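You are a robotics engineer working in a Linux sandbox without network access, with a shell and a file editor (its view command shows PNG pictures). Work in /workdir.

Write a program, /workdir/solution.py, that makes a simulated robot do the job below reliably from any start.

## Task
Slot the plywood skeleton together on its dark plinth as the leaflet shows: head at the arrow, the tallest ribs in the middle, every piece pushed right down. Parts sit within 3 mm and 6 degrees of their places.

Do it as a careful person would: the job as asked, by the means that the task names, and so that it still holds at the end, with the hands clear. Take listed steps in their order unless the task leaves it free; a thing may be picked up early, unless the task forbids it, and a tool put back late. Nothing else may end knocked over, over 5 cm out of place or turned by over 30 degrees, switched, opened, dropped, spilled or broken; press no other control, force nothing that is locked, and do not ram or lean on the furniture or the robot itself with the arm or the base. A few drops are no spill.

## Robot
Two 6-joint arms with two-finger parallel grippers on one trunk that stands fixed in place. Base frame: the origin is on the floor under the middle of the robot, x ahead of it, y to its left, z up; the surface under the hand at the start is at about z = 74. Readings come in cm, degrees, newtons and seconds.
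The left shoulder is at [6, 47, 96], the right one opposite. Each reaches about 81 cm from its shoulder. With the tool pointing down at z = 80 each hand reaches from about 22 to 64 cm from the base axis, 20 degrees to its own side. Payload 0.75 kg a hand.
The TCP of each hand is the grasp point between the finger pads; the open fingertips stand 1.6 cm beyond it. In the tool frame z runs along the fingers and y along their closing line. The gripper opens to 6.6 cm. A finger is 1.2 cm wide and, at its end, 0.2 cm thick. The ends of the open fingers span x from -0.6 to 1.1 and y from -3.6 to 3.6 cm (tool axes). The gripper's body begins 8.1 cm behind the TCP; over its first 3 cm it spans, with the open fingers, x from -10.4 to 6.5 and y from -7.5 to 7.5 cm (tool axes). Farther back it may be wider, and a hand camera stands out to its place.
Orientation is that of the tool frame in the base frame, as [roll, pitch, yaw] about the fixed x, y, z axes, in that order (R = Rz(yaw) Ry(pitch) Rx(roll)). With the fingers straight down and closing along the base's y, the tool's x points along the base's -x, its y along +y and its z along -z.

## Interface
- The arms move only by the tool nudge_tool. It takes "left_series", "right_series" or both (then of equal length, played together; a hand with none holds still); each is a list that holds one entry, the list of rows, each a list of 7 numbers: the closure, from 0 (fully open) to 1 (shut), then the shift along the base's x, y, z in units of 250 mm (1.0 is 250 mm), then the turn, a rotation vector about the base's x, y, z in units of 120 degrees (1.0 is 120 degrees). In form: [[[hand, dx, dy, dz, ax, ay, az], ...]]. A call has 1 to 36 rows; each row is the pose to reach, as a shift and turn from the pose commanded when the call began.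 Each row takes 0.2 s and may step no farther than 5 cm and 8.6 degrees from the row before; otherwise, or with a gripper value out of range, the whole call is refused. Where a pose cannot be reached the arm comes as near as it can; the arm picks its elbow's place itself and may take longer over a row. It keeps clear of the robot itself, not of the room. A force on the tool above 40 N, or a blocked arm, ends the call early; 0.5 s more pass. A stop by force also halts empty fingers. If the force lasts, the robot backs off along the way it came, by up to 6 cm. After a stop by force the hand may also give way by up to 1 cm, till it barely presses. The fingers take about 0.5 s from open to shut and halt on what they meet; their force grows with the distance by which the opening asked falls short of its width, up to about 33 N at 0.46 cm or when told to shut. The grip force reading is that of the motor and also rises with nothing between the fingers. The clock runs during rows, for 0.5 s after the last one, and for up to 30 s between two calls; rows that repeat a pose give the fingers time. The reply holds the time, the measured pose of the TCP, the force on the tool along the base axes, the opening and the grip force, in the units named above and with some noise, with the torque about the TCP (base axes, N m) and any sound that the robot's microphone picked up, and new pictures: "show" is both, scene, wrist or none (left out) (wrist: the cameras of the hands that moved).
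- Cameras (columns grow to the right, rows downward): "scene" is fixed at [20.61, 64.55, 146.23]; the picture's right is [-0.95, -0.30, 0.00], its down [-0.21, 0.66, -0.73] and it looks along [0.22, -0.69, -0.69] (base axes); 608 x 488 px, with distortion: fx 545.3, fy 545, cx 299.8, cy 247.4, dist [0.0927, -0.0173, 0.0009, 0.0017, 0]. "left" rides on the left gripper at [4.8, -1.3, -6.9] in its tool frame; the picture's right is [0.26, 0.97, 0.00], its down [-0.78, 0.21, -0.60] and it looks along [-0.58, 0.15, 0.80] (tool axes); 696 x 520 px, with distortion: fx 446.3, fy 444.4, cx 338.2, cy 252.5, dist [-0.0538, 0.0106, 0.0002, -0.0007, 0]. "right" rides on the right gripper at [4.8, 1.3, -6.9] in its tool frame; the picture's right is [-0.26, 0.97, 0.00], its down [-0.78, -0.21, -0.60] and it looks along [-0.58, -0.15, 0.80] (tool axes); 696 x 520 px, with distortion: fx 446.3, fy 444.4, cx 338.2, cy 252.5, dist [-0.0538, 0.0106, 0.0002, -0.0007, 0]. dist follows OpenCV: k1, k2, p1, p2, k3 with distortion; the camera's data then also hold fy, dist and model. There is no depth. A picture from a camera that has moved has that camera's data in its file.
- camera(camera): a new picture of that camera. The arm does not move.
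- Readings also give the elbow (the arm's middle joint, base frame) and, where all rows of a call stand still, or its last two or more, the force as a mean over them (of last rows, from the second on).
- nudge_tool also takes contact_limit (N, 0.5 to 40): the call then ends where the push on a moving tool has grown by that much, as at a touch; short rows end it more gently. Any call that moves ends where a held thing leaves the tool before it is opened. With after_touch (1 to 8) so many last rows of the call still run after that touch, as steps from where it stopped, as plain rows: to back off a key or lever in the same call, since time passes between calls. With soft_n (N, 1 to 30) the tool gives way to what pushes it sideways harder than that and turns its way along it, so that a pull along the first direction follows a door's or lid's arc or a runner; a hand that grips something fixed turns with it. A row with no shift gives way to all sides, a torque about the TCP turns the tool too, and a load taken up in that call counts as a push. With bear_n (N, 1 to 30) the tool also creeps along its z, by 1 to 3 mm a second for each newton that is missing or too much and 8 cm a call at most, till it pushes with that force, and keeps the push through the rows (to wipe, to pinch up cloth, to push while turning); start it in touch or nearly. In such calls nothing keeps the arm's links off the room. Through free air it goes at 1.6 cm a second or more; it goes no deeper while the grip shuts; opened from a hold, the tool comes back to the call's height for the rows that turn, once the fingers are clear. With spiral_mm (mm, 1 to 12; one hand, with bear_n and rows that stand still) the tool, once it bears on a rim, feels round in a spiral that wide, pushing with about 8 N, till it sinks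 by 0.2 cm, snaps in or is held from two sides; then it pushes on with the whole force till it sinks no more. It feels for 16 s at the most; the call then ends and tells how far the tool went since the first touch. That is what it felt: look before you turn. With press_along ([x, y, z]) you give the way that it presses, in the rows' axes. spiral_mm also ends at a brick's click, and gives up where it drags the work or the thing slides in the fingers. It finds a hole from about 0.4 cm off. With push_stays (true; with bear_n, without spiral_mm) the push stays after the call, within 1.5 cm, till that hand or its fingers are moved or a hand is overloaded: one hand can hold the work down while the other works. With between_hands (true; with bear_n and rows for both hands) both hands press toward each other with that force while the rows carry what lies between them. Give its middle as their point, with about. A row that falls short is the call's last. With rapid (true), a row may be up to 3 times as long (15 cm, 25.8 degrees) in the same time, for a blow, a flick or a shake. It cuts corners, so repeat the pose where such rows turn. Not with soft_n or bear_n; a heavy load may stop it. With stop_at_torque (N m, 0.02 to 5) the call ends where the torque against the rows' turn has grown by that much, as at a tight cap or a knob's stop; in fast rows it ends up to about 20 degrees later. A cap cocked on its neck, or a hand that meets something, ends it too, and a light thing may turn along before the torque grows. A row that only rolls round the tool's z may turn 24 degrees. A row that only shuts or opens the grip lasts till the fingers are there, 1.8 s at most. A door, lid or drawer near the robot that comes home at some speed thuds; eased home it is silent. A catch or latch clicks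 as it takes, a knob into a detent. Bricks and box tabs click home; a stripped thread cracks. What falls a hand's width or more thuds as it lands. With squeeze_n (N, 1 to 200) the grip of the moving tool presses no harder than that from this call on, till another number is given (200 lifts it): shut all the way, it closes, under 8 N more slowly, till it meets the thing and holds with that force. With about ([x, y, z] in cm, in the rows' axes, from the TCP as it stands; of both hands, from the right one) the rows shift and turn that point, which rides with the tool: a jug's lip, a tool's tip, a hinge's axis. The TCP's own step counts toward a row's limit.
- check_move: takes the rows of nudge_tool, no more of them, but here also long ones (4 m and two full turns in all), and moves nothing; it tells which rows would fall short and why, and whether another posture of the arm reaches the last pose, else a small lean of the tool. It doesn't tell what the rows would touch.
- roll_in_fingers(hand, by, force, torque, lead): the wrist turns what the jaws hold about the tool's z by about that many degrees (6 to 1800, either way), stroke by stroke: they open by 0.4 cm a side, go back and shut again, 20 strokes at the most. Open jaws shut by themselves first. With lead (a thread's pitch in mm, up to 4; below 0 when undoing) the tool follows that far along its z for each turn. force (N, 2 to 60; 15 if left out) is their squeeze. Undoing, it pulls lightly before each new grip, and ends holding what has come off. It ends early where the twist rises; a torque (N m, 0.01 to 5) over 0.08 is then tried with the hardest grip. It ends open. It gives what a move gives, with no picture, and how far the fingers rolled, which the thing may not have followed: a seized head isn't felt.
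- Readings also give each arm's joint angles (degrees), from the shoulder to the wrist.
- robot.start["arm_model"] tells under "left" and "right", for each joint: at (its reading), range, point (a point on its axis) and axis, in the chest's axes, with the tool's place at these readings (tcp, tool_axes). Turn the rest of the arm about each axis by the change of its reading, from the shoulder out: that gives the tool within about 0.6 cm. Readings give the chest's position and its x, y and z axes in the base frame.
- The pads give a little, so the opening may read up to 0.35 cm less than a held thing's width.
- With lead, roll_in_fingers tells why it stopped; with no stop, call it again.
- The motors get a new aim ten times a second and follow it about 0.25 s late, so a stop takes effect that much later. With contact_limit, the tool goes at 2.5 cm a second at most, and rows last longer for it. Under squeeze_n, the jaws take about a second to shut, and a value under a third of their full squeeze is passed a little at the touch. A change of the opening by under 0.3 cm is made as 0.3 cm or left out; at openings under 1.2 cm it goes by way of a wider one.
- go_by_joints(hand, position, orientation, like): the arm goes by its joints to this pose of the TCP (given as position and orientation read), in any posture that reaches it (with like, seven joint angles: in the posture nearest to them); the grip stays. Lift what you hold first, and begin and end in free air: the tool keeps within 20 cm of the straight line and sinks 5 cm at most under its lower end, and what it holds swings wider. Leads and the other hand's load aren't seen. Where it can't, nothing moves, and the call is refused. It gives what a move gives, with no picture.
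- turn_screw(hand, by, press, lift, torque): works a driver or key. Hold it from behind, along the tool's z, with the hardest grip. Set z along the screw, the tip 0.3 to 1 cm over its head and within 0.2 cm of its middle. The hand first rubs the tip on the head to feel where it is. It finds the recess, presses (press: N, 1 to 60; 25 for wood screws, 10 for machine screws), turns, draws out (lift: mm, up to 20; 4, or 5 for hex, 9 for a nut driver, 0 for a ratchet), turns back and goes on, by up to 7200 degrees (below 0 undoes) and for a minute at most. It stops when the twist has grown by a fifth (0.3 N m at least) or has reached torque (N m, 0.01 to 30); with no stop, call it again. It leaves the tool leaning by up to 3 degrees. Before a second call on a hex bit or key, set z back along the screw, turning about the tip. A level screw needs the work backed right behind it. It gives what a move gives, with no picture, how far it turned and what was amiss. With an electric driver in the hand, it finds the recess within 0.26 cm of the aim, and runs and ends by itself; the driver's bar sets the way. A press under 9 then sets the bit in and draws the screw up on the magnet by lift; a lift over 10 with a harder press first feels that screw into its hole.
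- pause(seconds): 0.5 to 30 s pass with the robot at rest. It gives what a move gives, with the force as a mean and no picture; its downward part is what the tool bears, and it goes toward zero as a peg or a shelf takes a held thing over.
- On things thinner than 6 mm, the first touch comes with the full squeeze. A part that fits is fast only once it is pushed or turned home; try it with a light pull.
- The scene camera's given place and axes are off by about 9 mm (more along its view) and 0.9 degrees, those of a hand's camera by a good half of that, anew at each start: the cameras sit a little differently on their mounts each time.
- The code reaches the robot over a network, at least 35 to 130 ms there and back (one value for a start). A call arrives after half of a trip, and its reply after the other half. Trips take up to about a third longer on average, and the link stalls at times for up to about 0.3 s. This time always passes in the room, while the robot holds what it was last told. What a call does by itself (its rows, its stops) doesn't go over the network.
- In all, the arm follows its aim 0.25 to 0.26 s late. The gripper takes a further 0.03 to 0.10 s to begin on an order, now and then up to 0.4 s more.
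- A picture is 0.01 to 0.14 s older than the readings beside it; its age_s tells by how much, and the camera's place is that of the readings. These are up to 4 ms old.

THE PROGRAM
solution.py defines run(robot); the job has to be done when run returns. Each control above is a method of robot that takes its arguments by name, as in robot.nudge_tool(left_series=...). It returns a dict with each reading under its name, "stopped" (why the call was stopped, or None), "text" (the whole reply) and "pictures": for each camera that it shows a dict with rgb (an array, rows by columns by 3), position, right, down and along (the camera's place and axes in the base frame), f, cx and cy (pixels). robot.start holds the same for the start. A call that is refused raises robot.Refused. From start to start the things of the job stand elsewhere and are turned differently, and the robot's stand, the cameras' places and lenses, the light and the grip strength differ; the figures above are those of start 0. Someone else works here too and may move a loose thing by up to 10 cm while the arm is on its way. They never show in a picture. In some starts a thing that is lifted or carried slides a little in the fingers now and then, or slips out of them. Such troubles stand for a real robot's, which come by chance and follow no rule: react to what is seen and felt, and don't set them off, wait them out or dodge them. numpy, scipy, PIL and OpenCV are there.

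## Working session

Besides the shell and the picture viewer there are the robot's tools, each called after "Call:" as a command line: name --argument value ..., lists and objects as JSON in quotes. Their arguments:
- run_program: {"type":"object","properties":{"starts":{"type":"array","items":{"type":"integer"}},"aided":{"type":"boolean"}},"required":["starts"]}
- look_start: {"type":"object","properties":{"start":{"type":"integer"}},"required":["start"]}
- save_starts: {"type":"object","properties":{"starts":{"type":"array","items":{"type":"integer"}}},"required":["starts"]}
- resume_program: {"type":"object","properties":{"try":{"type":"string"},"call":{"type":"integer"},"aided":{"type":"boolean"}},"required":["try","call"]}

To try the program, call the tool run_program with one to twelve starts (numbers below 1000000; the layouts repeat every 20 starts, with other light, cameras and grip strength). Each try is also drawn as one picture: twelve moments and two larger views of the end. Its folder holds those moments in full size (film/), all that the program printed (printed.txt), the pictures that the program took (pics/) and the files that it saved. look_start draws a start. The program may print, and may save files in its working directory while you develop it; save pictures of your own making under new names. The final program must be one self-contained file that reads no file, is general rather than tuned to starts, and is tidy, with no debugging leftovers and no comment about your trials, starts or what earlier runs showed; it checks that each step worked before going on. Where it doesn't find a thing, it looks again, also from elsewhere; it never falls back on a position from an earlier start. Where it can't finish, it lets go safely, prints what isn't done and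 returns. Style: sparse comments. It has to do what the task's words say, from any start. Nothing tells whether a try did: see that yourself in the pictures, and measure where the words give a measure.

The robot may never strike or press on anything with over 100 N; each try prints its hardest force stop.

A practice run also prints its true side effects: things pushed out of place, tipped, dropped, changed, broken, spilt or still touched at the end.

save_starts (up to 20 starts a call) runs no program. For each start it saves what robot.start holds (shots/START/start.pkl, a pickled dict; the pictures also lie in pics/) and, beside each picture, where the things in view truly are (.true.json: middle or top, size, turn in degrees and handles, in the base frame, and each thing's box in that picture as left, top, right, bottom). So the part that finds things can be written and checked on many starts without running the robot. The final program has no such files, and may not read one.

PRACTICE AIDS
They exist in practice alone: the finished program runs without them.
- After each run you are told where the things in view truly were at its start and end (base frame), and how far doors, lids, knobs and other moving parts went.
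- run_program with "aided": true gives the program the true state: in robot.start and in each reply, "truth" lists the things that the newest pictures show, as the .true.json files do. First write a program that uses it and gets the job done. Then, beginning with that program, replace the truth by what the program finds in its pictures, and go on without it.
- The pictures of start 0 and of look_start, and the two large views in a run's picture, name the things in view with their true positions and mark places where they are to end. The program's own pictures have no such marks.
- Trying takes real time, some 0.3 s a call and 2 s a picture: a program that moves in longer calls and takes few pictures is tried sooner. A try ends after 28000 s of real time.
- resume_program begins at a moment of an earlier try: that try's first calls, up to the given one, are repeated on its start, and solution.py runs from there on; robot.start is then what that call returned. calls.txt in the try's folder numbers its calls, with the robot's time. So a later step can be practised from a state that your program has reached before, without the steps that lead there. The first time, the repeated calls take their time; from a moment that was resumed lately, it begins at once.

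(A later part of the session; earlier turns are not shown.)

```bash
cd /workdir && cat src/f_find.py src/g_room.py
```

```text
# ---------------------------------------------------------------- finding things

CELL = 0.4
GRID_X, GRID_Y = np.arange(14, 82, CELL), np.arange(-60, 60, CELL)
ON_TABLE = np.array([1, 1, 0.01, 0.03, 0.03, 3.0])
IN_GROOVE = np.array([0.35, 0.04, 0.01, 1.2, 0.2, 0.6])
KIT = [name for name in SHAPES if name != 'backbone' for _ in range(1 if name == 'neck crosspiece' else 2)]


def recalled(world, views):
    """Yields the views, each with the arms as they stood when it was taken."""
    now = world.reply
    try:
        for view in views:
            world.read(view.reply)
            yield view
    finally:
        world.read(now)


def mosaic(world, views, colours, height):
    """How much each spot at that height above the table shows one of the colours."""
    total, count = 0.4 * 0.05, 0.05
    for view in recalled(world, views):
        shade = np.max([view.colours[colour] for colour in colours], 0)
        value, seen = view.plan(shade, inv(world.table.pose()) @ view.arm.camera.pose(), GRID_X[:, None], GRID_Y, height)
        total, count = total + value * seen, count + seen
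    return (total / count).astype(np.float32)


def best_places(layers, count, yaws):
    """Matches layers of (map, [(polygon, weight)]) at all places; gives scores with poses on the table."""
    reach = int(max(norm(polygon, axis=1).max() for _, areas in layers for polygon, _ in areas) / CELL) + 1
    scores = []
    for yaw in yaws:
        score = 0
        for shade, areas in layers:
            kernel = np.zeros((2 * reach + 1,) * 2, np.float32)
            for polygon, weight in areas:
                mask = np.zeros(kernel.shape, np.uint8)
                corners = (np.array(polygon) @ rot((0, 0, yaw))[:2, :2].T / CELL + reach)[:, ::-1]
                cv2.fillPoly(mask, [np.round(corners * 16).astype(np.int32)], 1, shift=4)
                kernel += mask * np.float32(weight / mask.sum())
            score = score + cv2.filter2D(shade, -1, kernel, borderType=cv2.BORDER_CONSTANT)
        scores.append(score)
    scores, places = np.array(scores), []
    for _ in range(count):
        k, i, j = np.unravel_index(scores.argmax(), scores.shape)
        places.append((scores[k, i, j], shift(GRID_X[i], GRID_Y[j]) @ turn(z=yaws[k])))
        scores[abs((yaws - yaws[k] + 180) % 360 - 180) < 25, max(i - 6, 0):i + 7, max(j - 6, 0):j + 7] = -9
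    return places


def framed(width, depth, rim=1.0):
    """A filled rectangle that counts for a match, in a frame that counts against it."""
    sides = [(rectangle(k * (width + rim + 0.4) / 2, 0, rim, depth), -0.2) for k in (1, -1)]
    sides += [(rectangle(0, k * (depth + rim + 0.4) / 2, width, rim), -0.2) for k in (1, -1)]
    return [(rectangle(0, 0, width - 0.4, depth - 0.4), 1)] + sides


def plinth_places(world, views):
    yaws = np.arange(0, 360, 4)
    layers = [(mosaic(world, views, ['brown'], 1.4), framed(22.4, 10.8)),
              (mosaic(world, views, ['white'], 1.4), [(rectangle(-4.2, -4, 6.4, 1.6), 0.5)])]
    return best_places(layers, 2, yaws)


def rack_places(world, views, body):
    shade = mosaic(world, views, ['grey', 'wood'], body.shape.top)
    return best_places([(shade, framed(body.shape.length, body.shape.width))], 4, np.arange(-90, 90, 3))


def leaflet_places(world, views):
    areas = [(rectangle(2, 0, 3.6, 41), 1), (rectangle(-2, 0, 3.6, 41), -1)]
    areas += [(rectangle(1, y, 2, 3), -0.2) for y in (-23, 23)]
    return best_places([(mosaic(world, views, ['white'], 0), areas)], 2, np.arange(-60, 61, 3))


def holder_places(world, views):
    def stripe(x0, x1, weight):
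        return [(rectangle((x0 + x1) / 2, y, x1 - x0, 0.5), weight * w) for y, w in ((0, 1), (2.5, -0.25), (-2.5, -0.25))]

    upper = stripe(-15, 10, 1) + stripe(13, 18, -0.2) + stripe(-20, -16.5, -0.2)
    lower = stripe(8, 16, 0.4) + stripe(-18, -13, -0.2)
    layers = [(mosaic(world, views, ['wood'], z), areas) for z, areas in ((3.8, upper), (1.5, lower))]
    return best_places(layers, 4, np.arange(0, 360, 3))


def shown(view, shape, T):
    """A measure of how much of the shape is in the picture."""
    u = view.pixels(apply(inv(view.arm.camera.pose()) @ T, shape.points))
    return np.mean(view.inside(u) & view.at(view.free, u)) * np.ptp(u, axis=0).max() ** 0.3


def confirm(world, views, body, places, fitted, sigma=1.0, least=0.55):
    """Puts the body at that one of the places where its edges fit best."""
    def fit(place):
        body.attach(world.table, place, ON_TABLE * (sigma, sigma, 1, 1, 1, sigma))
        return sum(share or 0 for view in recalled(world, views) for share in world.observe(view, fitted).values())

    before, best, every = world.snapshot(), (least, None), views
    for _, place in places:
        if any(other.parent is world.table and other is not body and other.shape.colour != 'wood' and
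               other.shape.distance(apply(inv(other.local()) @ place, [(0, 0, 1)]), 2) < 2 for other in world.bodies):
            continue
        T = world.table.pose() @ place @ fitted[0].offset(body)
        ranks = [shown(view, fitted[0].shape, T) for view in recalled(world, every)]
        views = [every[i] for i in np.argsort(ranks)[::-1][:3]]
        score = fit(place) / len(views)
        if score > best[0]:
            best = score, world.snapshot()
        world.restore(before)
    if best[1]:
        world.restore(best[1])
    return bool(best[1])


def name_parts(world, views, racks):
    """Matches the kit's pieces to the outlines that stand in the racks' grooves."""
    x, z = np.meshgrid(np.arange(-5, 5, 0.2), np.arange(1.3, 13, 0.2))
    grooves = [(rack, shift(0, y, rack.shape.floor)) for rack in racks for y in rack.shape.grooves]
    wood = [[] for _ in grooves]
    for view in recalled(world, views):
        for found, (rack, local) in zip(wood, grooves):
            value, seen = view.plan(view.colours['wood'], inv(rack.pose() @ local) @ view.arm.camera.pose(), x, 0, z)
            found.append(np.where(seen, value, 0.8))
    wood = [np.sort(found, 0)[:2].mean(0) - 0.5 for found in wood]

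    def mask(name, way, along):
        corners = (SHAPES[name].outline * (way, 1) + (along + 5, -1.3)) / 0.2
        return cv2.fillPoly(np.zeros(x.shape, np.uint8), [np.round(corners * 16).astype(np.int32)], 1, shift=4)

    stands = [(way, along) for way in (1, -1) for along in np.arange(-2.4, 2.5, 0.2)]
    scores = {name: np.einsum('gij,sij->gs', wood, [mask(name, *stand) for stand in stands]) for name in set(KIT)}
    table = np.array([scores[name].max(1) for name in KIT])
    parts = []
    for k, g in zip(*linear_sum_assignment(-table)):
        name, (rack, local) = KIT[k], grooves[g]
        way, along = stands[scores[name][g].argmax()]
        flipped = 180 * (way < 0 and name == 'skull half')
        parts.append(world.add(name, SHAPES[name]).attach(rack, local @ shift(along) @ turn(z=flipped), IN_GROOVE))
    return parts


def face_arrow(world, views, body):
    """Turns the plinth round if its white arrow shows at the other end."""
    inner = np.array([[4, 1, 1], [2, 2, 2], [1, 3, 2], [1, 2, 3]]) @ np.array(ARROW) / 6
    contrast = 0
    for view in recalled(world, views):
        camera = inv(body.pose()) @ view.arm.camera.pose()
        for way in (1, -1):
            white, seen = view.plan(view.colours['white'], camera, *(way * inner.T), 1.4)
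            contrast += way * (white * seen).sum()
    if contrast < 0:
        body.attach(world.table, body.local() @ turn(z=180), ON_TABLE * 0.3)
    return abs(contrast) > 1.5


def find_plinth(world, views, body):
    """Finds the plinth in one view, then brings the others into line with it, which calibrates the arms."""
    found = [(plinth_places(world, [view]), view) for view in views]
    before, best = world.snapshot(), (0.5, None)
    for places, first in sorted(found, key=lambda item: -item[0][0][0])[:4]:
        if confirm(world, [first], body, places, [body], 3, 0.85):
            shares = {}
            for least in (0.88, 0.88, 0.7):
                ranks = [shown(view, body.shape, body.pose()) for view in recalled(world, views)]
                rest = [views[i] for i in np.argsort(ranks)[::-1] if not shares.get(views[i])]
                shares.update({view: world.observe(view, [body], least)[body] for view in recalled(world, rest)})
            score = min(np.mean([share for view, share in shares.items() if share is not None and view.arm is arm] or 0)
                        for arm in world.arms)
            best = max(best, (score, world.snapshot()), key=lambda item: item[0])
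        world.restore(before)
        if best[0] > 0.85:
            break
    if best[1]:
        world.restore(best[1])
    return bool(best[1]) and face_arrow(world, views, body)


def find_rack(world, views, body):
    """Finds a rack, and then how far it extends."""
    body.shape = rack(7)
    if not confirm(world, views, body, rack_places(world, views, body), [body]):
        return False
    options = [(rack(count), shift(y=3.6 * k)) for count, ks in ((7, (-1, 0, 1)), (8, (-1.5, -0.5, 0.5, 1.5))) for k in ks]
    scores = np.zeros(len(options))
    for view in recalled(world, views):
        if world.observe(view, [body])[body]:
            scores += [world.evidence(view, body, *option) for option in options]
    body.shape, local = options[scores.argmax()]
    body.attach(world.table, body.local() @ local, ON_TABLE * 0.2)
    return True


# ---------------------------------------------------------------- ways through the room

class Room:
    """What an arm has to keep clear of."""

    def __init__(self, arm, without=(), more=(), alone=False):
        world, other = arm.world, arm.world.other(arm)
        things = [(body.shape, body.pose()) for body in world.known() if body.parent is not arm and body not in without]
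        things += [*more, (TRUNK, np.eye(4))]
        self.things = [(shape, inv(T)) for shape, T in things]
        corners = [apply(T, np.vstack([face for face, _ in shape.faces])) for shape, T in things]
        self.boxes = np.array([(c.min(0), c.max(0)) for c in corners]).reshape(-1, 2, 3)
        self.floor = world.table.pose()[2, 3]
        self.top = max([c[:, 2].max() for c, (shape, _) in zip(corners, things) if shape.colour == 'wood'], default=90)
        self.arm, self.others = arm, []
        if not alone:
            self.avoid(other, [other.q])

    def avoid(self, other, postures):
        hands = np.vstack([apply(other.hand(q)[0], other.cloud()) for q in postures])
        self.others = [(cKDTree(hands), 2.5), (cKDTree(np.vstack([other.links(q) for q in postures])), 7)]

    def apart(self, q):
        """How far the arm's links keep from the other arm."""
        links = self.arm.links(q)
        return min([tree.query(links)[0].min() - thickness - 4.5 for tree, thickness in self.others], default=9)

    def clearance(self, points, within=4.0):
        least = min(within, points[:, 2].min() - self.floor)
        near = ((self.boxes[:, 0] < points.max(0) + least) & (self.boxes[:, 1] > points.min(0) - least)).all(1)
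        for i in np.flatnonzero(near):
            low, high = self.boxes[i]
            close = points[((points > low - max(least, 0)) & (points < high + max(least, 0))).all(1)]
            if len(close):
                least = min(least, self.things[i][0].distance(apply(self.things[i][1], close), max(least, 0.01)))
        for tree, thickness in self.others:
            least = min(least, tree.query(points[::2], distance_upper_bound=within + thickness)[0].min() - thickness)
        return least


def within_reach(arm, T):
    """The pose, drawn toward the shoulder if it lies too far out."""
    way = apply(T, WRIST) - arm.pivots[1]
    far = np.sqrt(max((LONGEST - 1.5) ** 2 - way[2] ** 2, 100))
    return pose(way * (1, 1, 0) * min(far / norm(way[:2]) - 1, 0)) @ T


def routes(arm, goal, room, cloud):
    """Lists of poses to pass on the way, the likelier ones first."""
    here, random = arm.pose(), np.random.default_rng(0)
    if norm(offset(here, goal) * (1, 1, 0.3, 0.2, 0.2, 0.2)) < 8:
        yield []

    def climb(T, level):
        height = max(level - apply(T, cloud)[:, 2].min(), 0)
        return [within_reach(arm, raised(T, h)) for h in (min(height, 3), height)]

    for level in room.top + np.array([2.5, -1.5, 6, -5]):
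        yield climb(here, level) + climb(goal, level)[::-1]
    for _ in range(60):
        level, aside = room.top + random.uniform(-4, 8), pose(random.normal((-6, 8 * arm.sign, 0), (7, 7, 0)))
        ends = [climb(T, level) for T in (here, goal)]
        middle = [within_reach(arm, aside @ end[1]) for end in ends]
        yield ends[0][:random.integers(3)] + middle + ends[1][:random.integers(3)][::-1]


def paced(arm, vias, end, room, cloud, margins):
    """Rows of joint angles through the vias, shorter where things are near; None if the way is not free."""
    corners = [arm.q]
    for T in vias:
        corners.append(arm.solve(T, corners[-1] if len(corners) <= (len(vias) + 1) // 2 else end)[0])
    corners.append(end)
    marks = np.array([apply(arm.hand(q)[0], box((0, 6), (0, 6), (0, -20))) for q in corners])
    lengths = np.maximum(norm(np.diff(marks, axis=0), axis=2).max(1), abs(np.diff(corners, axis=0)).max(1) / 2.2)
    along = np.r_[0, np.cumsum(lengths + 1e-6)]
    path, s, step = [], 0, 0.8
    while s < along[-1]:
        s = min(s + step, along[-1])
        path.append(np.array([np.interp(s, along, angles) for angles in np.transpose(corners)]))
        free = min(room.clearance(apply(arm.hand(path[-1])[0], cloud)), room.apart(path[-1]))
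        if free < min(1.8, margins[0] - 0.25 + 0.1 * s, margins[1] - 0.25 + 0.1 * (along[-1] - s)):
            return None
        step = min(np.clip(free, 0.8, 3.4), step + 0.7, 0.8 + 0.4 * (along[-1] - s))
    return path


def travel(arm, goal):
    end = arm.reach(goal)
    if end is None:
        raise Trouble(f'the {arm.side} arm cannot reach there')
    room, cloud = Room(arm), arm.cloud()
    margins = [min(room.clearance(apply(T, cloud)), room.apart(q)) for T, q in ((arm.pose(), arm.q), (goal, end))]
    for vias in routes(arm, goal, room, cloud):
        path = paced(arm, vias, end, room, cloud, margins)
        if path:
            return arm.glide(path)
    raise Trouble(f'the {arm.side} arm finds no free way')


def park(arm):
    goal = hand_at((30, 34 * arm.sign, 103), -25 * arm.sign, 5)
    if arm.miss(goal) > 3:
        travel(arm, goal)


def make_way(arm, poses):
    """Sends the other arm off if it stands near the way through these poses."""
    room, cloud = Room(arm, arm.world.bodies), arm.cloud()
    postures = [arm.q] + [arm.solve(within_reach(arm, raised(T, h)), arm.home)[0] for T in poses for h in (10, 0)]
    passed = [q for a, b in zip(postures, postures[1:]) for q in np.linspace(a, b, 5)[1:]]
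    if min(min(room.clearance(apply(arm.hand(q)[0], cloud), 2), room.apart(q)) for q in passed) < 2:
        park(arm.world.other(arm))


def looking_at(arm, point, yaw, dip, distance):
    """The hand's pose that shows the point a little below the open fingers."""
    camera = pose(point) @ turn(z=yaw) @ turn(y=90 + dip) @ shift(z=-distance) @ turn(y=-7) @ turn(z=90)
    return camera @ inv(arm.camera.local())


def vantage(arm, frame, subjects, keep_off=(), unlike=()):
    """A free pose from which the camera measures the subjects well at the frame, above all along its y.

    The other hand is to pass the poses `keep_off`, and is taken to stand at the first of them.
    """
    world, other, point = arm.world, arm.world.other(arm), frame[:3, 3]
    room, cloud, scene = Room(arm), arm.cloud(), world.known()
    room.avoid(other, [other.q] + [other.solve(T, other.q)[0] for T in keep_off])
    ground = room.boxes[[shape.colour in ('grey', 'brown', 'wood') for shape, _ in room.things], :, 1]
    way = point - arm.pivots[1]
    ahead, options = np.arctan2(way[1], way[0]) / RAD, []
    for aside, dip in itertools.product(range(-60, 61, 20), (28, 42, 58)):
        for distance in (15, 18, 22, 27, 33):
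            T = looking_at(arm, point, ahead + aside, dip, distance)
            P = apply(T, cloud)
            unknown = (P[:, 1] < ground.min()) | (P[:, 1] > ground.max())
            if P[unknown, 2].min(initial=999) > room.floor + 13 and room.clearance(P, 2.1) > 2 and \
                    (q := arm.reach(T)) is not None and room.apart(q) > 2:
                options.append(T)
                break
    stand = next(iter(keep_off), other.pose())
    poses = [stand @ body.local() if body.parent is other else body.pose() for body in scene]
    items = [(body.shape, T) for body, T in zip(scene, poses)] + other.pieces(stand)
    wooden = np.array([shape.colour == 'wood' for shape, _ in items] + [False] * 4)

    def doubt(T):
        to_camera, view, total = inv(T @ arm.camera.local()), arm.view, 0
        view.render([(shape, to_camera @ M) for shape, M in items + arm.pieces(T)])
        for group in subjects:
            information = np.diag(np.repeat((10.0, 0.2), 3))
            for i in map(scene.index, group):
                P, N, bare = view.samples(items[i][0], to_camera @ poses[i], i, real=False)
                if len(P) >= 20:
                    u, G = view.motion(apply(inv(frame) @ poses[i], P), to_camera @ frame)
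                    G, weight = (G * N[..., None]).sum(1), np.where(wooden[view.at(view.item, u + 2 * N)], 0.2, 1)
                    information += without_swell(G, weight * 4 / max(1, len(P) / 100), bare).T @ G
            total += np.diag(np.linalg.inv(information)) @ (0.3, 1, 0.3, 0.001, 0.001, 0.001)
        return total * (1 + 8 * any(norm(offset(T, old)[3:]) < 25 for old in unlike))

    if not options:
        raise Trouble(f'the {arm.side} camera finds no place to look from')
    return min(options, key=doubt)
```

```bash
cd /workdir && cat src/h_plan.py src/i_job.py
```

```text
# ---------------------------------------------------------------- places and grips

class Place:
    """Where a piece is to sit on a base. It first meets something `lead` above that, near its point `seat`."""

    def __init__(self, name, base, nominal, seat, lead, supports=()):
        self.name, self.base, self.nominal, self.lead, self.supports = name, base, nominal, lead, supports
        self.seat, self.part = np.array([0, 0, seat]), None
        self.overhangs = bool(supports) and abs(nominal[0, 3]) > 9

    def pose(self):
        shifts = []
        for support in self.supports:
            joint = apply(inv(support.nominal) @ self.nominal, self.seat) * (1, 0, 1)
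            shifts.append(apply(support.part.offset(self.base), joint) - apply(support.nominal, joint))
        return self.base.pose() @ pose(np.mean(shifts or [np.zeros(3)], 0)) @ self.nominal

    def seat_part(self, part):
        """Takes the piece to sit here. From the backbone on, the skeleton's pieces go with one another."""
        parent = self.supports[0].part if len(self.supports) == 1 else self.base
        self.part = part.attach(parent, inv(parent.pose()) @ self.pose(), SEATED * 1.5, self.seat)
        for legs in self.supports if len(self.supports) == 2 else ():
            legs.part.attach(part, inv(part.pose()) @ legs.part.pose(), SEATED, legs.seat + (0, 0, 5.5))

    def error(self, part):
        return untwist(about(-self.seat, inv(self.pose()) @ part.pose()))


def leaflet_steps(base):
    def across(name, x, z, seat, lead, supports=()):
        return Place(name, base, shift(x, 0, z) @ turn(z=90), seat, lead, supports)

    legs = [across('pair of legs', x, 0.5, 0, 0.9) for x in (-9, 9)]
    spine = [Place('backbone', base, shift(z=5), 1, 2.6, legs)]
    ribs = [[across(name, way * x, 4, 3.6, 2.8, spine) for way in (-1, 1)] for name, x in zip(RIBS, (1, 3, 5, 7))]
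    tails = [across('tail bone', x, z, 1.5, 2.8, spine) for x, z in ((14, 4.2), (11.6, 5.2))]
    neck = [across('neck crosspiece', -13.4, 7.2, 1.4, 2.4, spine)]
    skulls = [Place('skull half', base, shift(-13.4, y, 7.6), 1.4, 2.4, neck) for y in (-1.4, 1.4)]
    return [legs, spine, *ribs, tails[:1], tails[1:], neck, skulls]


def groove_places(part, rack):
    """The rack's grooves that are free for the piece."""
    taken = [body.local()[1, 3] for body in part.world.bodies if body.parent is rack and body is not part]
    middle = (part.shape.outline[:, 0].max() + part.shape.outline[:, 0].min()) / 2
    return [Place(part.name, rack, shift(0, y, rack.shape.floor) @ turn(z=yaw) @ shift(-middle), 0,
                  rack.shape.top - rack.shape.floor)
            for y in rack.shape.grooves if all(abs(y - other) > 1 for other in taken) for yaw in (0, 180)]


# Spots to grip, in the piece's plane: x, z, the width across its edges (0: by its faces) and a cost.
SPOTS = {name: [(0, height - 1.5, 1.35, 0) if height > 8 else (0, height - 0.75, 0, 0.8),
                (0, height - 1.3, 0, 0.6), (1.5, 3.6, 0, 0.9), (1.9, 2.8, 0, 1.1)] for name, height in RIBS.items()}
SPOTS.update({'pair of legs': [(0, 4.2, 0, 0), (1.8, 4.2, 0, 0.6)],
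              'backbone': [(x, 2.05, 0, (x / 6) ** 2) for x in (0, 2, -2, 4, -4, 6, -6)],
              'tail bone': [(0, 3.3, 0, 0), (1.15, 1.5, 0, 0.8)],
              'neck crosspiece': [(0, 1.4, 5, 0), (1.5, 1, 0, 0.8)],
              'skull half': [(-0.3, 2.7, 0, 0), (-1.3, 2.5, 0, 0.3), (-2.9, 1.9, 0, 0.8)]})


class Grip:
    """The hand's pose in the piece's frame. A leaning hand turns the piece square to its pads."""

    def __init__(self, held, lean, width, cost):
        self.held, self.local, self.cost = held, held @ turn(x=lean), cost
        self.by_edges, self.width = width > 0, width or PLY
        self.opening, self.release = min(self.width + 1.3, OPEN), self.width + 0.65


def grips(name):
    symmetric = name not in ('backbone', 'skull half')
    leans = (0, 5, -5, 10, -10, 15, -15) if name == 'backbone' else (0,)
    for (x, z, width, cost), yaw, tilt, lean in itertools.product(SPOTS[name], (0, 180), range(0, 61, 5), leans):
        for side in (1, -1) if symmetric and x else (1,):
            held = hand_at((side * x, 0, z), yaw + 90 * (width > 0), tilt)
            yield Grip(held, lean, width, cost + (tilt / 45) ** 2 + (lean / 7) ** 2)


class Move:
    """One arm takes a piece with a grip and brings it to a place, perhaps turned round."""

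    def __init__(self, arm, part, grip, place, flip, cost):
        self.arm, self.part, self.grip, self.place, self.flip, self.cost = arm, part, grip, place, flip, cost


def best_move(arm, part, start, places, limit=9.0):
    """The cheapest way for the arm to bring the piece from the start pose to one of the places."""
    flips = [np.eye(4)] + [turn(z=180)] * (part.name not in ('backbone', 'skull half'))
    targets = [(place, flip, place.pose() @ flip) for place in places for flip in flips]
    options = []
    for grip in grips(part.name):
        first = [raised(start @ grip.local, h) for h in (0, 2.5)]
        far = max(map(arm.stretch, first))
        for place, flip, target in targets if far < LONGEST + 2 else ():
            second = [raised(target @ grip.held, h) for h in (0.15, place.lead + 1.2)]
            stretch = max(far, *map(arm.stretch, second))
            way = second[0][:3, 3] - arm.pivots[1]
            twisted = [norm(rotvec(T[:3, :3] @ hand_at(way, np.arctan2(way[1], way[0]) / RAD, 20)[:3, :3].T))
                       for T in (first[0], second[0])]
            if stretch < LONGEST + 2:
                cost = grip.cost + ramp(stretch, 54, 62) ** 2 * 1.5 + (max(twisted) / 130) ** 2
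                options.append((Move(arm, part, grip, place, flip, cost), first + second))
    room, best, seen = Room(arm, [part], [(part.shape, start)], True), None, {}
    empty = Room(arm, [part], alone=True)
    for move, poses in sorted(options, key=lambda option: option[0].cost):
        if move.cost > (best.cost if best else limit):
            break
        if move.grip not in seen:
            cloud = arm.cloud(move.grip.opening, False)
            free = min(room.clearance(apply(T, cloud), 0.6) for T in poses[:2])
            seen[move.grip] = free if free > 0.2 and all(arm.reach(T) is not None for T in poses[:2]) else -1
        free = seen[move.grip]
        if free > 0.2:
            cloud = arm.cloud(move.grip.release, False)
            free = min(free, *(empty.clearance(apply(T, cloud), 0.6) for T in poses[2:]))
        move.cost += 3 * (0.6 - free) + 6 * max(0.1 - free, 0)
        if free > -0.15 and move.cost < (best.cost if best else limit) and all(arm.reach(T) is not None for T in poses[2:]):
            best = move
    return best


def plan(world, parts, places, racks):
    """The moves that bring one of the pieces to one of the places, by way of a free groove if need be."""
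    def direct(part, start):
        return [move for move in (best_move(arm, part, start, places) for arm in world.arms) if move]

    plans = [[move] for part in parts for move in direct(part, part.pose())]
    for part in parts if min([moves[0].cost for moves in plans], default=9) > 3.5 else ():
        grooves = [groove for rack in racks for groove in groove_places(part, rack)]
        for groove in sorted(grooves, key=lambda groove: abs(groove.pose()[1, 3]))[:6]:
            for last in direct(part, groove.pose()):
                first = best_move(world.other(last.arm), part, part.pose(), [groove])
                plans += [[first, last]] if first else []
    if not plans:
        raise Trouble(f'no arm can bring the {places[0].name} to its place')
    return min(plans, key=lambda moves: sum(move.cost + 1 for move in moves))


# ---------------------------------------------------------------- the job

# Places of the left hand for a look over the table, with heading and tilt; the right hand mirrors them.
SURVEY = [((36, 12, 101), -30, -5), ((19, 12, 102), -15, 8), ((19, 32, 102), -15, 8), ((33, 44, 102), -100, 10),
          ((50, 26, 98), -100, 5)]
BY_FACES, BY_EDGES = np.array([0.15, 0.05, 0.15, 1.5, 2, 1.5]), np.array([0.05, 0.15, 0.15, 3, 1.5, 2])
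SEATED = np.array([0.06, 0.06, 0.15, 1.5, 1.2, 1.5])
NUDGED = np.array([0.15, 0.15, 0.005, 0.02, 0.02, 0.7])
TIPPED = np.array([0.01, 0.01, 0.01, 0.3, 1.2, 0.3])
LEAN = 10


class Job:
    def __init__(self, robot):
        self.world = world = World(robot)
        self.plinth, self.holder = world.add('plinth', plinth()), world.add('holder', holder())
        self.leaflet = world.add('leaflet', leaflet())
        self.racks = [world.add('rack', rack(7)) for _ in range(2)]
        self.parts = [world.add('backbone', SHAPES['backbone'])]
        self.parts[0].attach(self.holder, shift(z=self.holder.shape.floor), IN_GROOVE)
        self.steps = leaflet_steps(self.plinth)
        for arm in world.arms:
            world.find_mount(world.look(arm, robot.start['pictures'][arm.side]))

    def look_round(self, stray):
        views, random = [], np.random.default_rng(stray)
        for arm in self.world.arms:
            park(self.world.other(arm))
            for (x, y, z), yaw, tilt in SURVEY:
                aside = random.uniform(-1, 1, 4) * (4, 6, 2, 15) * (stray > 0)
                T = hand_at((x, y * arm.sign, z) + aside[:3], yaw * arm.sign + aside[3], tilt)
                if arm.reach(T) is not None:
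                    travel(arm, T)
                    views.append(self.world.look(arm))
        return views

    def survey(self):
        world, spine = self.world, self.parts[0]
        views = self.look_round(0)
        if not find_plinth(world, views, self.plinth):
            raise Trouble('the plinth was not found')
        for body in self.racks:
            if not find_rack(world, views, body):
                raise Trouble('a rack was not found')
        if not confirm(world, views, self.holder, holder_places(world, views), [spine]):
            raise Trouble('the backbone was not found')
        confirm(world, views, self.leaflet, leaflet_places(world, views), [self.leaflet])
        for view in recalled(world, views):
            world.observe(view, [self.plinth, *self.racks, spine, self.holder])
        self.parts += name_parts(world, views, self.racks)
        for view in recalled(world, views):
            world.observe(view, self.parts[1:])

    def see(self, arm, base, part=None, doubt=None):
        """Takes a picture and fits the base with what stands on it, and then the piece, more loosely if need be."""
        world, view = self.world, self.world.look(arm)
        bodies = [body for body in base.family() if body is not part] + [part] * bool(part)
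        for body in bodies:
            body.loosen(NUDGED * 0.05 if body is base else SEATED * 0.1)
        shares = world.observe(view, bodies)
        for factor in (1, 3) if doubt else ():
            if shares[part] == 0:
                before = world.snapshot()
                part.loosen(doubt[0] * factor, doubt[1])
                shares.update(world.observe(view, [part], 0.65))
                if not shares[part]:
                    world.restore(before)
        return shares

    def pick(self, move):
        arm, part, grip, world = move.arm, move.part, move.grip, self.world
        base = part.parent

        def hand(height):
            return raised(part.pose() @ grip.local, height)

        make_way(arm, [hand(0)])
        room, cloud = Room(arm), arm.cloud(OPEN)
        above = next(T for T in (within_reach(arm, hand(h)) for h in np.arange(4, 30, 1.5))
                     if room.clearance(apply(T, cloud)) > 2)
        travel(arm, above)
        if arm.gap < OPEN - 0.5:
            arm.jaws(OPEN)
        base.loosen(NUDGED)
        part.loosen(IN_GROOVE * (0.3, 1, 1, 1, 1, 1))
        shares = self.see(arm, base, part, (SEATED * 1.5, (0, 0, 0)))
        if not (shares[base] or shares[part]) or shares[part] == 0:
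            raise Trouble(f'the {part.name} is not where it was')
        arm.jaws(grip.opening)
        travel(arm, hand(2.5))
        arm.settle(hand(2.5), 0.2, tries=2)
        arm.move(hand(0.05), 0.7)
        arm.settle(hand(0), 0.13, tries=3)
        spot, sigma = grip.held[:3, 3], BY_EDGES if grip.by_edges else BY_FACES
        arm.jaws(0)
        if not -0.4 < arm.gap - grip.width < 0.25:
            raise Trouble(f'the fingers did not close on the {part.name}')
        slip = untwist(about(-spot, grip.local @ inv(arm.pose()) @ part.pose()))
        slip *= (0, 1, 1, 1, 0, 0) if grip.by_edges else (1, 0, 1, 0, 1, 0)
        part.attach(arm, inv(grip.held) @ about(spot, twist(slip)) @ move.flip, sigma, apply(move.flip, spot))
        move.spot, move.sigma = apply(move.flip, spot), sigma
        arm.move(raised(arm.pose(), 2.5), 0.6)
        base.loosen(NUDGED)

    def put(self, move):
        Fitting(self, move).run()

    def build(self):
        for step in self.steps:
            while free := [place for place in step if not place.part]:
                loose = [part for part in self.parts if part.name == free[0].name and part.root() is not self.plinth]
                for move in plan(self.world, loose, free, self.racks):
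                    self.pick(move)
                    self.put(move)


class Fitting:
    """Sets a held piece into its place, while the other hand's camera watches."""

    def __init__(self, job, move):
        self.job, self.world, self.move = job, job.world, move
        self.arm, self.part, self.place = move.arm, move.part, move.place
        self.watcher, self.base, self.lead = self.world.other(self.arm), self.place.base, self.place.lead
        T = self.place.pose()
        self.way = np.sign(T[:3, 1] @ (self.arm.pivots[1] - T[:3, 3]))
        self.vantages = []
        self.slant = (0, 0) if self.place.supports else (-0.28, LEAN)

    def hand(self, lift, aside=0.0, lean=0.0):
        leaning = about((0, self.way * PLY / 2, 0), turn(x=-self.way * lean))
        return self.place.pose() @ shift(0, self.way * aside, lift) @ leaning @ inv(self.part.local())

    def settle(self, goal, tries, free=True):
        self.arm.settle(goal, 0.08, apply(self.part.local(), self.place.seat), tries, free)

    def look(self, touched=True):
        """Gives the piece's shift and turn from its place."""
        if touched:
            self.base.loosen(NUDGED)
            self.part.loosen(self.move.sigma, self.move.spot)
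            self.world.P[self.arm.wander, self.arm.wander] += np.diag(WANDER ** 2)
            for support in self.place.supports:
                support.part.loosen(SEATED, support.seat)
            if self.place.overhangs:
                self.job.parts[0].loosen(TIPPED, (9 * np.sign(self.place.nominal[0, 3]), 0, -4))
        for arm in [self.arm] * (self.move.grip.by_edges or not touched) + [self.watcher]:
            self.job.see(arm, self.base, self.part, (self.move.sigma * 2, self.move.spot))
        return self.place.error(self.part) * (1, self.way, 1, 1, 1, 1)

    def arrive(self):
        arm = self.arm
        room, cloud = Room(arm, alone=True), arm.cloud()
        poses = [within_reach(arm, self.hand(self.lead + h, *self.slant)) for h in np.arange(1.5, 30)]
        above = next(T for T in poses if room.clearance(apply(T, cloud)) > 0.9)
        make_way(arm, [above])
        travel(arm, above)

    def watch(self):
        """Brings the other camera to a place that it has not had yet."""
        frame = self.place.pose() @ pose(self.place.seat + (0, 0, min(self.lead, 1)))
        poses = [self.hand(min(self.lead, 1.5), *self.slant), self.hand(self.lead, *self.slant), self.hand(0)]
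        self.vantages.append(vantage(self.watcher, frame, [[self.part], self.base.family()], poses, self.vantages))
        travel(self.watcher, self.vantages[-1])
        if self.watcher.gap < OPEN - 0.5:
            self.watcher.jaws(OPEN)
        self.base.loosen(NUDGED)
        self.look(False)

    def hover(self):
        self.arm.move(self.hand(self.lead + 0.45, *self.slant))
        self.look(False)
        self.settle(self.hand(self.lead + 0.4, *self.slant), 5)

    def sunk(self):
        """How far the joint has been pressed down, tipping the skeleton."""
        return (inv(self.place.pose()) @ self.base.pose() @ self.place.nominal)[2, 3]

    def into_slot(self, aside):
        self.arm.move(self.hand(1.7), 0.4, False)
        self.look()
        self.settle(self.hand(1.6, aside), 3, False)
        if not self.place.overhangs:
            self.arm.move(self.hand(0.1, aside), 0.3, False)
            return self.look()[2] < 0.6
        level = self.sunk()
        for lift in (1.15, 0.95, 0.7, 0.45, 0.2):
            self.arm.move(self.hand(lift, aside * (lift > 0.8)), 0.2, False)
            error = self.look()
            if self.sunk() > level + 0.1:
                break
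        return error[2] < 0.6

    def into_mortise(self):
        """Leans the piece so that its lower edge dips in, slides it to the far wall and rights it there."""
        def glide(*stations):
            self.arm.follow([self.hand(self.lead + z, y, lean) for y, z, lean in stations], False)

        glide(*((y, z, LEAN) for y, z in ((-0.28, 0.1), (-0.26, -0.15), (-0.1, -0.3), (0.15, -0.4), (0.4, -0.45))))
        push = 0.4
        while (error := self.look())[1] < -0.07 and push < 1:
            push += 0.3
            glide((push, -0.45, LEAN))
        if abs(error[0]) > 0.22 or abs(error[1]) > 0.2:
            return False
        glide(*((push * k, z, lean) for k, z, lean in
                ((1, -0.5, 8), (0.9, -0.55, 6), (0.8, -0.6, 4), (0.7, -0.7, 2), (0.5, -0.8, 0), (0.2, -0.9, 0))))
        return self.look()[2] < self.lead - 0.3

    def run(self):
        arm, part, place, base = self.arm, self.part, self.place, self.base
        self.arrive()
        for attempt, aside in enumerate((0, 0, 0.2, -0.2, 0, 0.3, -0.3, 0)):
            if attempt in (0, 1, 4):
                self.watch()
            self.hover()
            if self.into_slot(aside) if place.supports else self.into_mortise():
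                break
            arm.move(raised(arm.pose(), self.lead + 0.5 - place.error(part)[2]), 0.5, False)
        else:
            raise Trouble(f'the {part.name} does not go in')
        if not place.overhangs:
            arm.move(self.hand(-0.3), 0.3, False)
        arm.jaws(self.move.grip.release)
        place.seat_part(part)
        base.loosen(NUDGED)
        arm.move(within_reach(arm, raised(arm.pose(), 3)), 0.7)
        self.job.see(self.watcher, base, part, (SEATED * 2, place.seat))


def run(robot):
    job = Job(robot)
    job.survey()
    job.build()
    for arm in job.world.arms:
        park(arm)
```

```bash
cd /workdir && for f in mk.sh rec.py dump.py trace.py tr.sh cs.py state.py offsurvey.py synth.py raw.py redump.py; do echo "#### $f"; cat dev/$f; done; ls runs; df -h /workdir | tail -1
```

```text
#### mk.sh
#!/bin/sh
cd /workdir; cat src/[a-y]_*.py dev/rec.py dev/dump.py dev/trace.py > solution.py; for x in "$@"; do echo "$x" >> solution.py; done; python -m py_compile solution.py
#### rec.py


# ---- dev only
import pickle, time, os, traceback
np.set_printoptions(precision=2, suppress=True, linewidth=170)
def _pack(r):
    r = dict(r)
    r['pictures'] = {k: dict(p, rgb=cv2.imencode('.png', p['rgb'], [cv2.IMWRITE_PNG_COMPRESSION, 1])[1]) for k, p in r.get('pictures', {}).items()}
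    return r
def _unpack(r):
    r = dict(r)
    r['pictures'] = {k: dict(p, rgb=cv2.imdecode(p['rgb'], 1)) for k, p in r.get('pictures', {}).items()}
    return r
def read_log(path):
    out = []
    with open(path, 'rb') as f:
        try:
            while True:
                x = pickle.load(f); out += x if isinstance(x, list) else [x]
        except EOFError: return out
class Log(list):
    def append(s, e):
        if not hasattr(s, 'f'): s.f = open('log.pkl' if os.getcwd() != '/workdir' else os.devnull, 'wb')
        pickle.dump(e, s.f); s.f.flush(); list.append(s, None)
class Recorder:
    def __init__(s, robot, replay=None, upto=None):
        s.robot, s.log, s.old = robot, Log(), []
        s.Refused = getattr(robot, 'Refused', KeyError)
        if replay:
            s.old = read_log(replay)[:None if upto is None else upto + 1]
        s.start = _unpack(s.old[0][2]) if s.old else robot.start
        s.log.append(('start', {}, _pack(s.start)))
    def __getattr__(s, name):
        def call(**kw):
            n = len(s.log)
            if n < len(s.old):
                if s.old[n][0] != name or set(s.old[n][1]) != set(kw): raise SystemExit('replay differs at %d: %s %s' % (n, name, list(kw)))
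                s.log.append(s.old[n]); return _unpack(s.old[n][2])
            if s.robot is None: raise SystemExit('replay ended')
            r = getattr(s.robot, name)(**kw); s.log.append((name, kw, _pack(r))); return r
        return call
    def save(s): pass
#### dump.py

def _dump(job, f, tag):
    w = job.world; every = w.bodies + [w.table] + w.arms + [a.camera for a in w.arms]
    m = Dbg.move
    pickle.dump((len(w.robot.log), tag, w.x, w.P.astype(np.float32) * 1, [(b.name, b.slot, None if b.parent is None else every.index(b.parent), b.base, len(getattr(b.shape, 'grooves', []))) for b in w.bodies],
                 [None if p.part is None else w.bodies.index(p.part) for s in job.steps for p in s], m and (w.bodies.index(m.part), m.arm.side)), f); f.flush()
#### trace.py


# ---- dev tracing
LOG = open('trace.txt', 'w', buffering=1) if os.getcwd() != '/workdir' else open('/workdir/tmp/trace.txt', 'w', buffering=1)
SEE = 'see' if os.getcwd() != '/workdir' else '/workdir/tmp/see'
os.makedirs(SEE, exist_ok=True)
_sf = open('states.pkl' if os.getcwd() != '/workdir' else os.devnull, 'wb')
class Dbg: move = None; n = 0; job = None
def F(v, k=2): return ' '.join('%.*f' % (k, x) for x in np.ravel(v))
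def E6(e): return F(e[:3] * 10, 1) + ' |' + F(e[3:], 1)
def note(*a):
    w = Dbg.job.world
    print('%d %.0fs' % (len(w.robot.log) - 1, w.reply['time_s']), *a, file=LOG)
def _overlay(world, view, point=None):
    scene = world.known(); world.draw(view, scene); C = inv(view.arm.camera.pose())
    im = (255 * (view.rgb / 255.) ** .75).astype(np.uint8)
    for i, b in enumerate(scene):
        M = C @ b.pose(); P = view.samples(b.shape, M, i, 5)[0]
        for x, y in np.round(view.pixels(apply(M, P))).astype(int): im[y, x] = (0, 255, 255) if b.shape.colour == 'wood' else (255, 0, 255)
    return im[::-1, ::-1, ::-1]
def wrap(cls, name):
    def deco(f):
        old = getattr(cls, name); setattr(cls, name, lambda *a, **k: f(old, *a, **k))
    return deco
def show(m):
    L = m.grip.held
    return '%s %s%s(%.0f,%.0f)t%.0f c%.1f' % (m.part.name, m.arm.side[0].upper(), 'e' if m.grip.by_edges else 'f', L[0, 3], L[2, 3], np.arccos(-L[2, 2]) / RAD, m.cost)
@wrap(Job, '__init__')
def _(old, job, robot): Dbg.job = job; old(job, robot)
@wrap(Job, 'see')
def _(old, job, arm, base, *more):
    _dump(job, _sf, arm.side); s = old(job, arm, base, *more); m = Dbg.move; n = len(job.world.robot.log) - 1
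    cv2.imwrite('%s/%04d.jpg' % (SEE, n), _overlay(job.world, arm.view), [1, 88])
    e = ''
    if m and base is m.place.base and (m.part.root() is base or m.part.parent is m.arm): e = ' err ' + E6(m.place.error(m.part)) + (' sunk %.1f' % (10 * (inv(m.place.pose()) @ base.pose() @ m.place.nominal)[2, 3]) if m.place.overhangs else '') + ' sd ' + F(job.world.doubt(m.part, base, m.place.seat)[:3] * 10, 1) + ' base ' + F(base.local()[:2, 3]) + ' %.1f' % heading(base.local())
    note(' see', arm.side[0], ''.join('-' if v is None else 'X' if v == 0 else str(min(int(v * 10), 9)) for v in s.values()) + e)
    return s
@wrap(Job, 'pick')
def _(old, job, m, *a):
    Dbg.move = None; note('PICK', show(m)); old(job, m, *a); note(' gap %.2f' % m.arm.gap, E6(untwist(m.grip.held @ m.part.local() @ m.flip)))
@wrap(Job, 'put')
def _(old, job, m, *a):
    Dbg.move = m; note('PUT', m.place.base.name, F(m.place.nominal[:2, 3], 1)); old(job, m, *a)
@wrap(Arm, 'glide')
def _(old, arm, path, *a, **k):
    old(arm, path, *a, **k); m = Dbg.move
    if m and m.arm is arm and m.part.parent is arm:
        note('  mv%d lag %s q %s -> %s' % (len(path), F(offset(arm.hand(path[-1])[0], arm.pose())[:3] * 10, 1), F(arm.q - path[-1], 1), E6(m.place.error(m.part))))
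_vantage = vantage
def vantage(arm, frame, *a, **k):
    T = _vantage(arm, frame, *a, **k); C = T @ arm.camera.local(); d = frame[:3, 3] - C[:3, 3]
    note(' vantage yaw %.0f dip %.0f dist %.0f' % (np.arctan2(d[1], d[0]) / RAD, -np.arcsin(d[2] / norm(d)) / RAD, norm(d))); return T
_run = run
def run(robot):
    t = time.time(); robot = Recorder(robot, *REPLAY)
    try: _run(robot)
    except Exception: print(traceback.format_exc().splitlines()[-1]); traceback.print_exc(file=LOG)
    finally: robot.save(); print('real %.0f cpu %.0f' % (time.time() - t, time.process_time()))
import sys
REPLAY = ()
#### tr.sh
#!/bin/sh
# tr.sh run from to : compact trace
awk -v a=$2 -v b=$3 '$1+0>=a && $1+0<=b && $2~/s$/' /workdir/runs/$1/trace.txt | sed -E 's/ q [-0-9. ]+->/ ->/; s/ sd [0-9. ]+base/ b/; s/^([0-9]+) [0-9]+s +/\1 /; s/-0\.0 /0 /g; s/ 0\.0 / 0 /g' | cut -c1-130
#### cs.py
# contact sheet of see-overlays: cs.py run scale cols n1 n2 ...
import sys,cv2,numpy as np,glob
sys.path.insert(0,'/workdir/dev');from sheet import sheet
ims=[]
for a in sys.argv[3:]:
    if '_' in a or a=='tmp': run=a;continue
    n,*c=a.split(':');im=cv2.imread(('/workdir/tmp/see/%04d.jpg'%int(n)) if run=='tmp' else '/workdir/runs/%s/see/%04d.jpg'%(run,int(n)))[...,::-1].copy()
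    if c: x,y,z=map(float,c);w,h=int(696/z),int(520/z);x=int(np.clip(x-w/2,0,696-w));y=int(np.clip(y-h/2,0,520-h));im=cv2.resize(im[y:y+h,x:x+w],(696,520),interpolation=cv2.INTER_CUBIC)
    cv2.putText(im,n,(5,25),0,.9,(255,255,0),2);ims.append(im)
sheet(ims,'/workdir/tmp/a.png',int(sys.argv[2]),float(sys.argv[1]))
#### state.py
exec(open('/workdir/dev/lib.py').read(),globals())
_cache={}
def state(run,n):
    """job and view just before the see whose picture is call n"""
    if run not in _cache: _cache[run]=read_log(f'/workdir/runs/{run}/log.pkl'),{s[0]:s for s in read_states(run)}
    log,S=_cache[run];_,side,x,P,links,seated,mv=S[n]
    class Rb: start=_unpack(log[0][2])
    job=Job(Rb);w=job.world
    for name,*_ in links[len(w.bodies):]: job.parts.append(w.add(name,SHAPES[name]))
    every=w.bodies+[w.table]+w.arms+[a.camera for a in w.arms]
    for b,(name,slot,par,base,g) in zip(w.bodies,links):
        assert b.slot==slot
        b.parent,b.base=None if par is None else every[par],base
        if name=='rack': b.shape=rack(g)
    w.read(next(e[2] for e in log[n::-1] if 'left_position' in e[2]))
    w.x=x.copy();P=P.astype(float);e,V=np.linalg.eigh((P+P.T)/2);w.P=(V*np.maximum(e,0))@V.T
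    for p,i in zip([p for s in job.steps for p in s],seated): p.part=None if i is None else w.bodies[i]
    arm=w.arms[side=='right'];job.held=mv and w.bodies[mv[0]]
    return job,w.look(arm,_unpack(log[n][2])['pictures'][side])
def read_states(run):
    out=[]
    with open(f'/workdir/runs/{run}/states.pkl','rb') as f:
        try:
            while True: out.append(pickle.load(f))
        except EOFError: return out
#### offsurvey.py
exec(open('/workdir/dev/lib.py').read())
def offjob(run):
    L=load(run)
    class Rb: start=L[0][2]
    job=Job(Rb);w=job.world
    def look_round(stray):
        views=[]
        for n,k,r in L[1:]:
            if n=='camera': views.append(w.look(w.arms[k['camera']=='right'],r['pictures'][k['camera']]))
            else: w.read(r)
            if len(views)==10:return views
    job.look_round=look_round;job.survey();return job
if __name__=='__main__':
  for run in sys.argv[1:]:
    t0=time.time();job=offjob(run)
    print(run,'%.0fs'%(time.time()-t0),[(b.local()[:2,3].round(1).tolist(),round(heading(b.local()))) for b in (job.plinth,job.holder,job.leaflet)],[(len(r.shape.grooves),''.join({'tallest rib':'A','tall rib':'B','short rib':'C','shortest rib':'D'}.get(p.name,p.name[0]) for p in sorted((p for p in job.parts if p.parent is r),key=lambda p:abs(p.pose()[1,3]-job.plinth.pose()[1,3])))) for r in job.racks])
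#### synth.py
exec(open('/workdir/dev/lib.py').read())
import json
ORDER=[['pair of legs','shortest rib','tall rib','short rib','skull half','shortest rib','tail bone','tallest rib'],['pair of legs','neck crosspiece','tallest rib','tail bone','short rib','tall rib','skull half']]
def synth(n):
    class Rb: start=pickle.load(open(f'/workdir/shots/{n}/start.pkl','rb'))
    w=World(Rb);T={}
    for f in glob.glob(f'/workdir/shots/{n}/pics/*.true.json'):
        d=json.load(open(f))
        for t in (d if isinstance(d,list) else d.get('things',d.get('truth'))): T[(t['name'],tuple(t['centre']))]=t
    T=list(T.values());get=lambda n:[t for t in T if t['name']==n];Z=np.full(6,.01)
    on=lambda t,yaw:shift(*t['centre'][:2])@turn(z=yaw)
    t=get('dark plinth')[0];pl=w.add('plinth',plinth()).attach(w.table,on(t,t['yaw']),Z)
    t=get('backbone')[0];ho=w.add('holder',holder()).attach(w.table,on(t,t['yaw'])@shift(-1.2),Z);parts=[w.add('backbone',SHAPES['backbone']).attach(ho,shift(z=1.2),Z)]
    w.add('leaflet',leaflet()).attach(w.table,ho.local()@shift(0,4.5)@turn(z=90),Z)
    racks=[]
    for t,names,s in zip(sorted(get('pair of legs'),key=lambda t:-t['centre'][1]),ORDER,(1,-1)):
        r=w.add('rack',rack(len(names))).attach(w.table,on(t,t['yaw']+90)@shift(0,s*(len(names)-1)*1.8),Z);racks.append(r)
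        for nm,y in zip(names,r.shape.grooves[::s]): parts.append(w.add(nm,SHAPES[nm]).attach(r,shift(1.15*(nm=='skull half'),y,.5),Z))
    for a in w.arms: w.look(a,Rb.start['pictures'][a.side])
    return w,pl,racks,parts
def show(m):
    L=m.grip.local;return '%s%s(%.0f,%.1f)t%.0f%s=%.1f'%(m.arm.side[0].upper(),'e' if m.grip.by_edges else 'f',L[0,3],L[2,3],np.arccos(-L[2,2])/RAD,'l%.0f'%(np.arcsin(L[1,2])/RAD) if abs(L[1,2])>.01 and not m.grip.by_edges else '',m.cost)
if __name__=='__main__':
  for n in map(int,sys.argv[1:]):
    w,pl,racks,parts=synth(n);out=[];t0=time.time()
    for step in leaflet_steps(pl):
        while free:=[p for p in step if not p.part]:
            cand=[p for p in parts if p.name==free[0].name and p.root() is not pl]
            try: ms=plan(w,cand,free,racks)
            except Trouble as e: out.append('FAIL');m=Move(None,cand[0],None,free[0],None,0)
            else: out.append('>'.join(map(show,ms)));m=ms[-1]
            m.place.part=m.part.attach(pl,m.place.nominal,np.full(6,.01))
    print(n,'%.0fs'%(time.time()-t0),' '.join(out),flush=True)
#### raw.py
import pickle,sys
import numpy as np
exec(open('/workdir/dev/rec.py').read());L=read_log('/workdir/runs/%s/log.pkl'%sys.argv[1])
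for i in range(int(sys.argv[2]),min(int(sys.argv[3])+1,len(L))):
    n,k,r=L[i]
    if n!='nudge_tool':continue
    s='left' if 'left_series' in k else 'right';rows=k[s+'_series'][0]
    print(i,r['time_s'],s[0],len(rows),'c%.2f'%rows[-1][0],r[s+'_position'],'F',r[s+'_contact_force'],'gap',r[s+'_finger_gap'],r[s+'_grasp_force'],(r['stopped'] or '')[:60],[l for l in r['text'].split('\n') if 'sound' in l or 'heard' in l])
#### redump.py
import sys,os
run=sys.argv[1];os.chdir('/workdir')
src=open(f'runs/{run}/solution.py').read()+open('dev/dump.py').read()+f'''
_sf=open('/workdir/runs/{run}/states.pkl','wb')
@wrap(Job,'see')
def _(old,job,arm,*a,**k): _dump(job,_sf,arm.side); return old(job,arm,*a,**k)
REPLAY=('/workdir/runs/{run}/log.pkl',None)
'''
g={'__name__':'x'};exec(src,g);g['run'](None)
002_start4
003_start0
004_start14
005_start14
005_start9
006_start14
007_start14
008_start10
008_start2
008_start5
008_start9
009_start14
009_start3
010_start14
010_start3
010_start9
011_start0
011_start14
011_start3
011_start5
011_start7
011_start9
012_start7
013_start1
013_start10
013_start11
013_start12
013_start13
013_start2
013_start3
013_start4
013_start6
013_start8
/dev/vda        252G  4.4G   77G   6% /
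```

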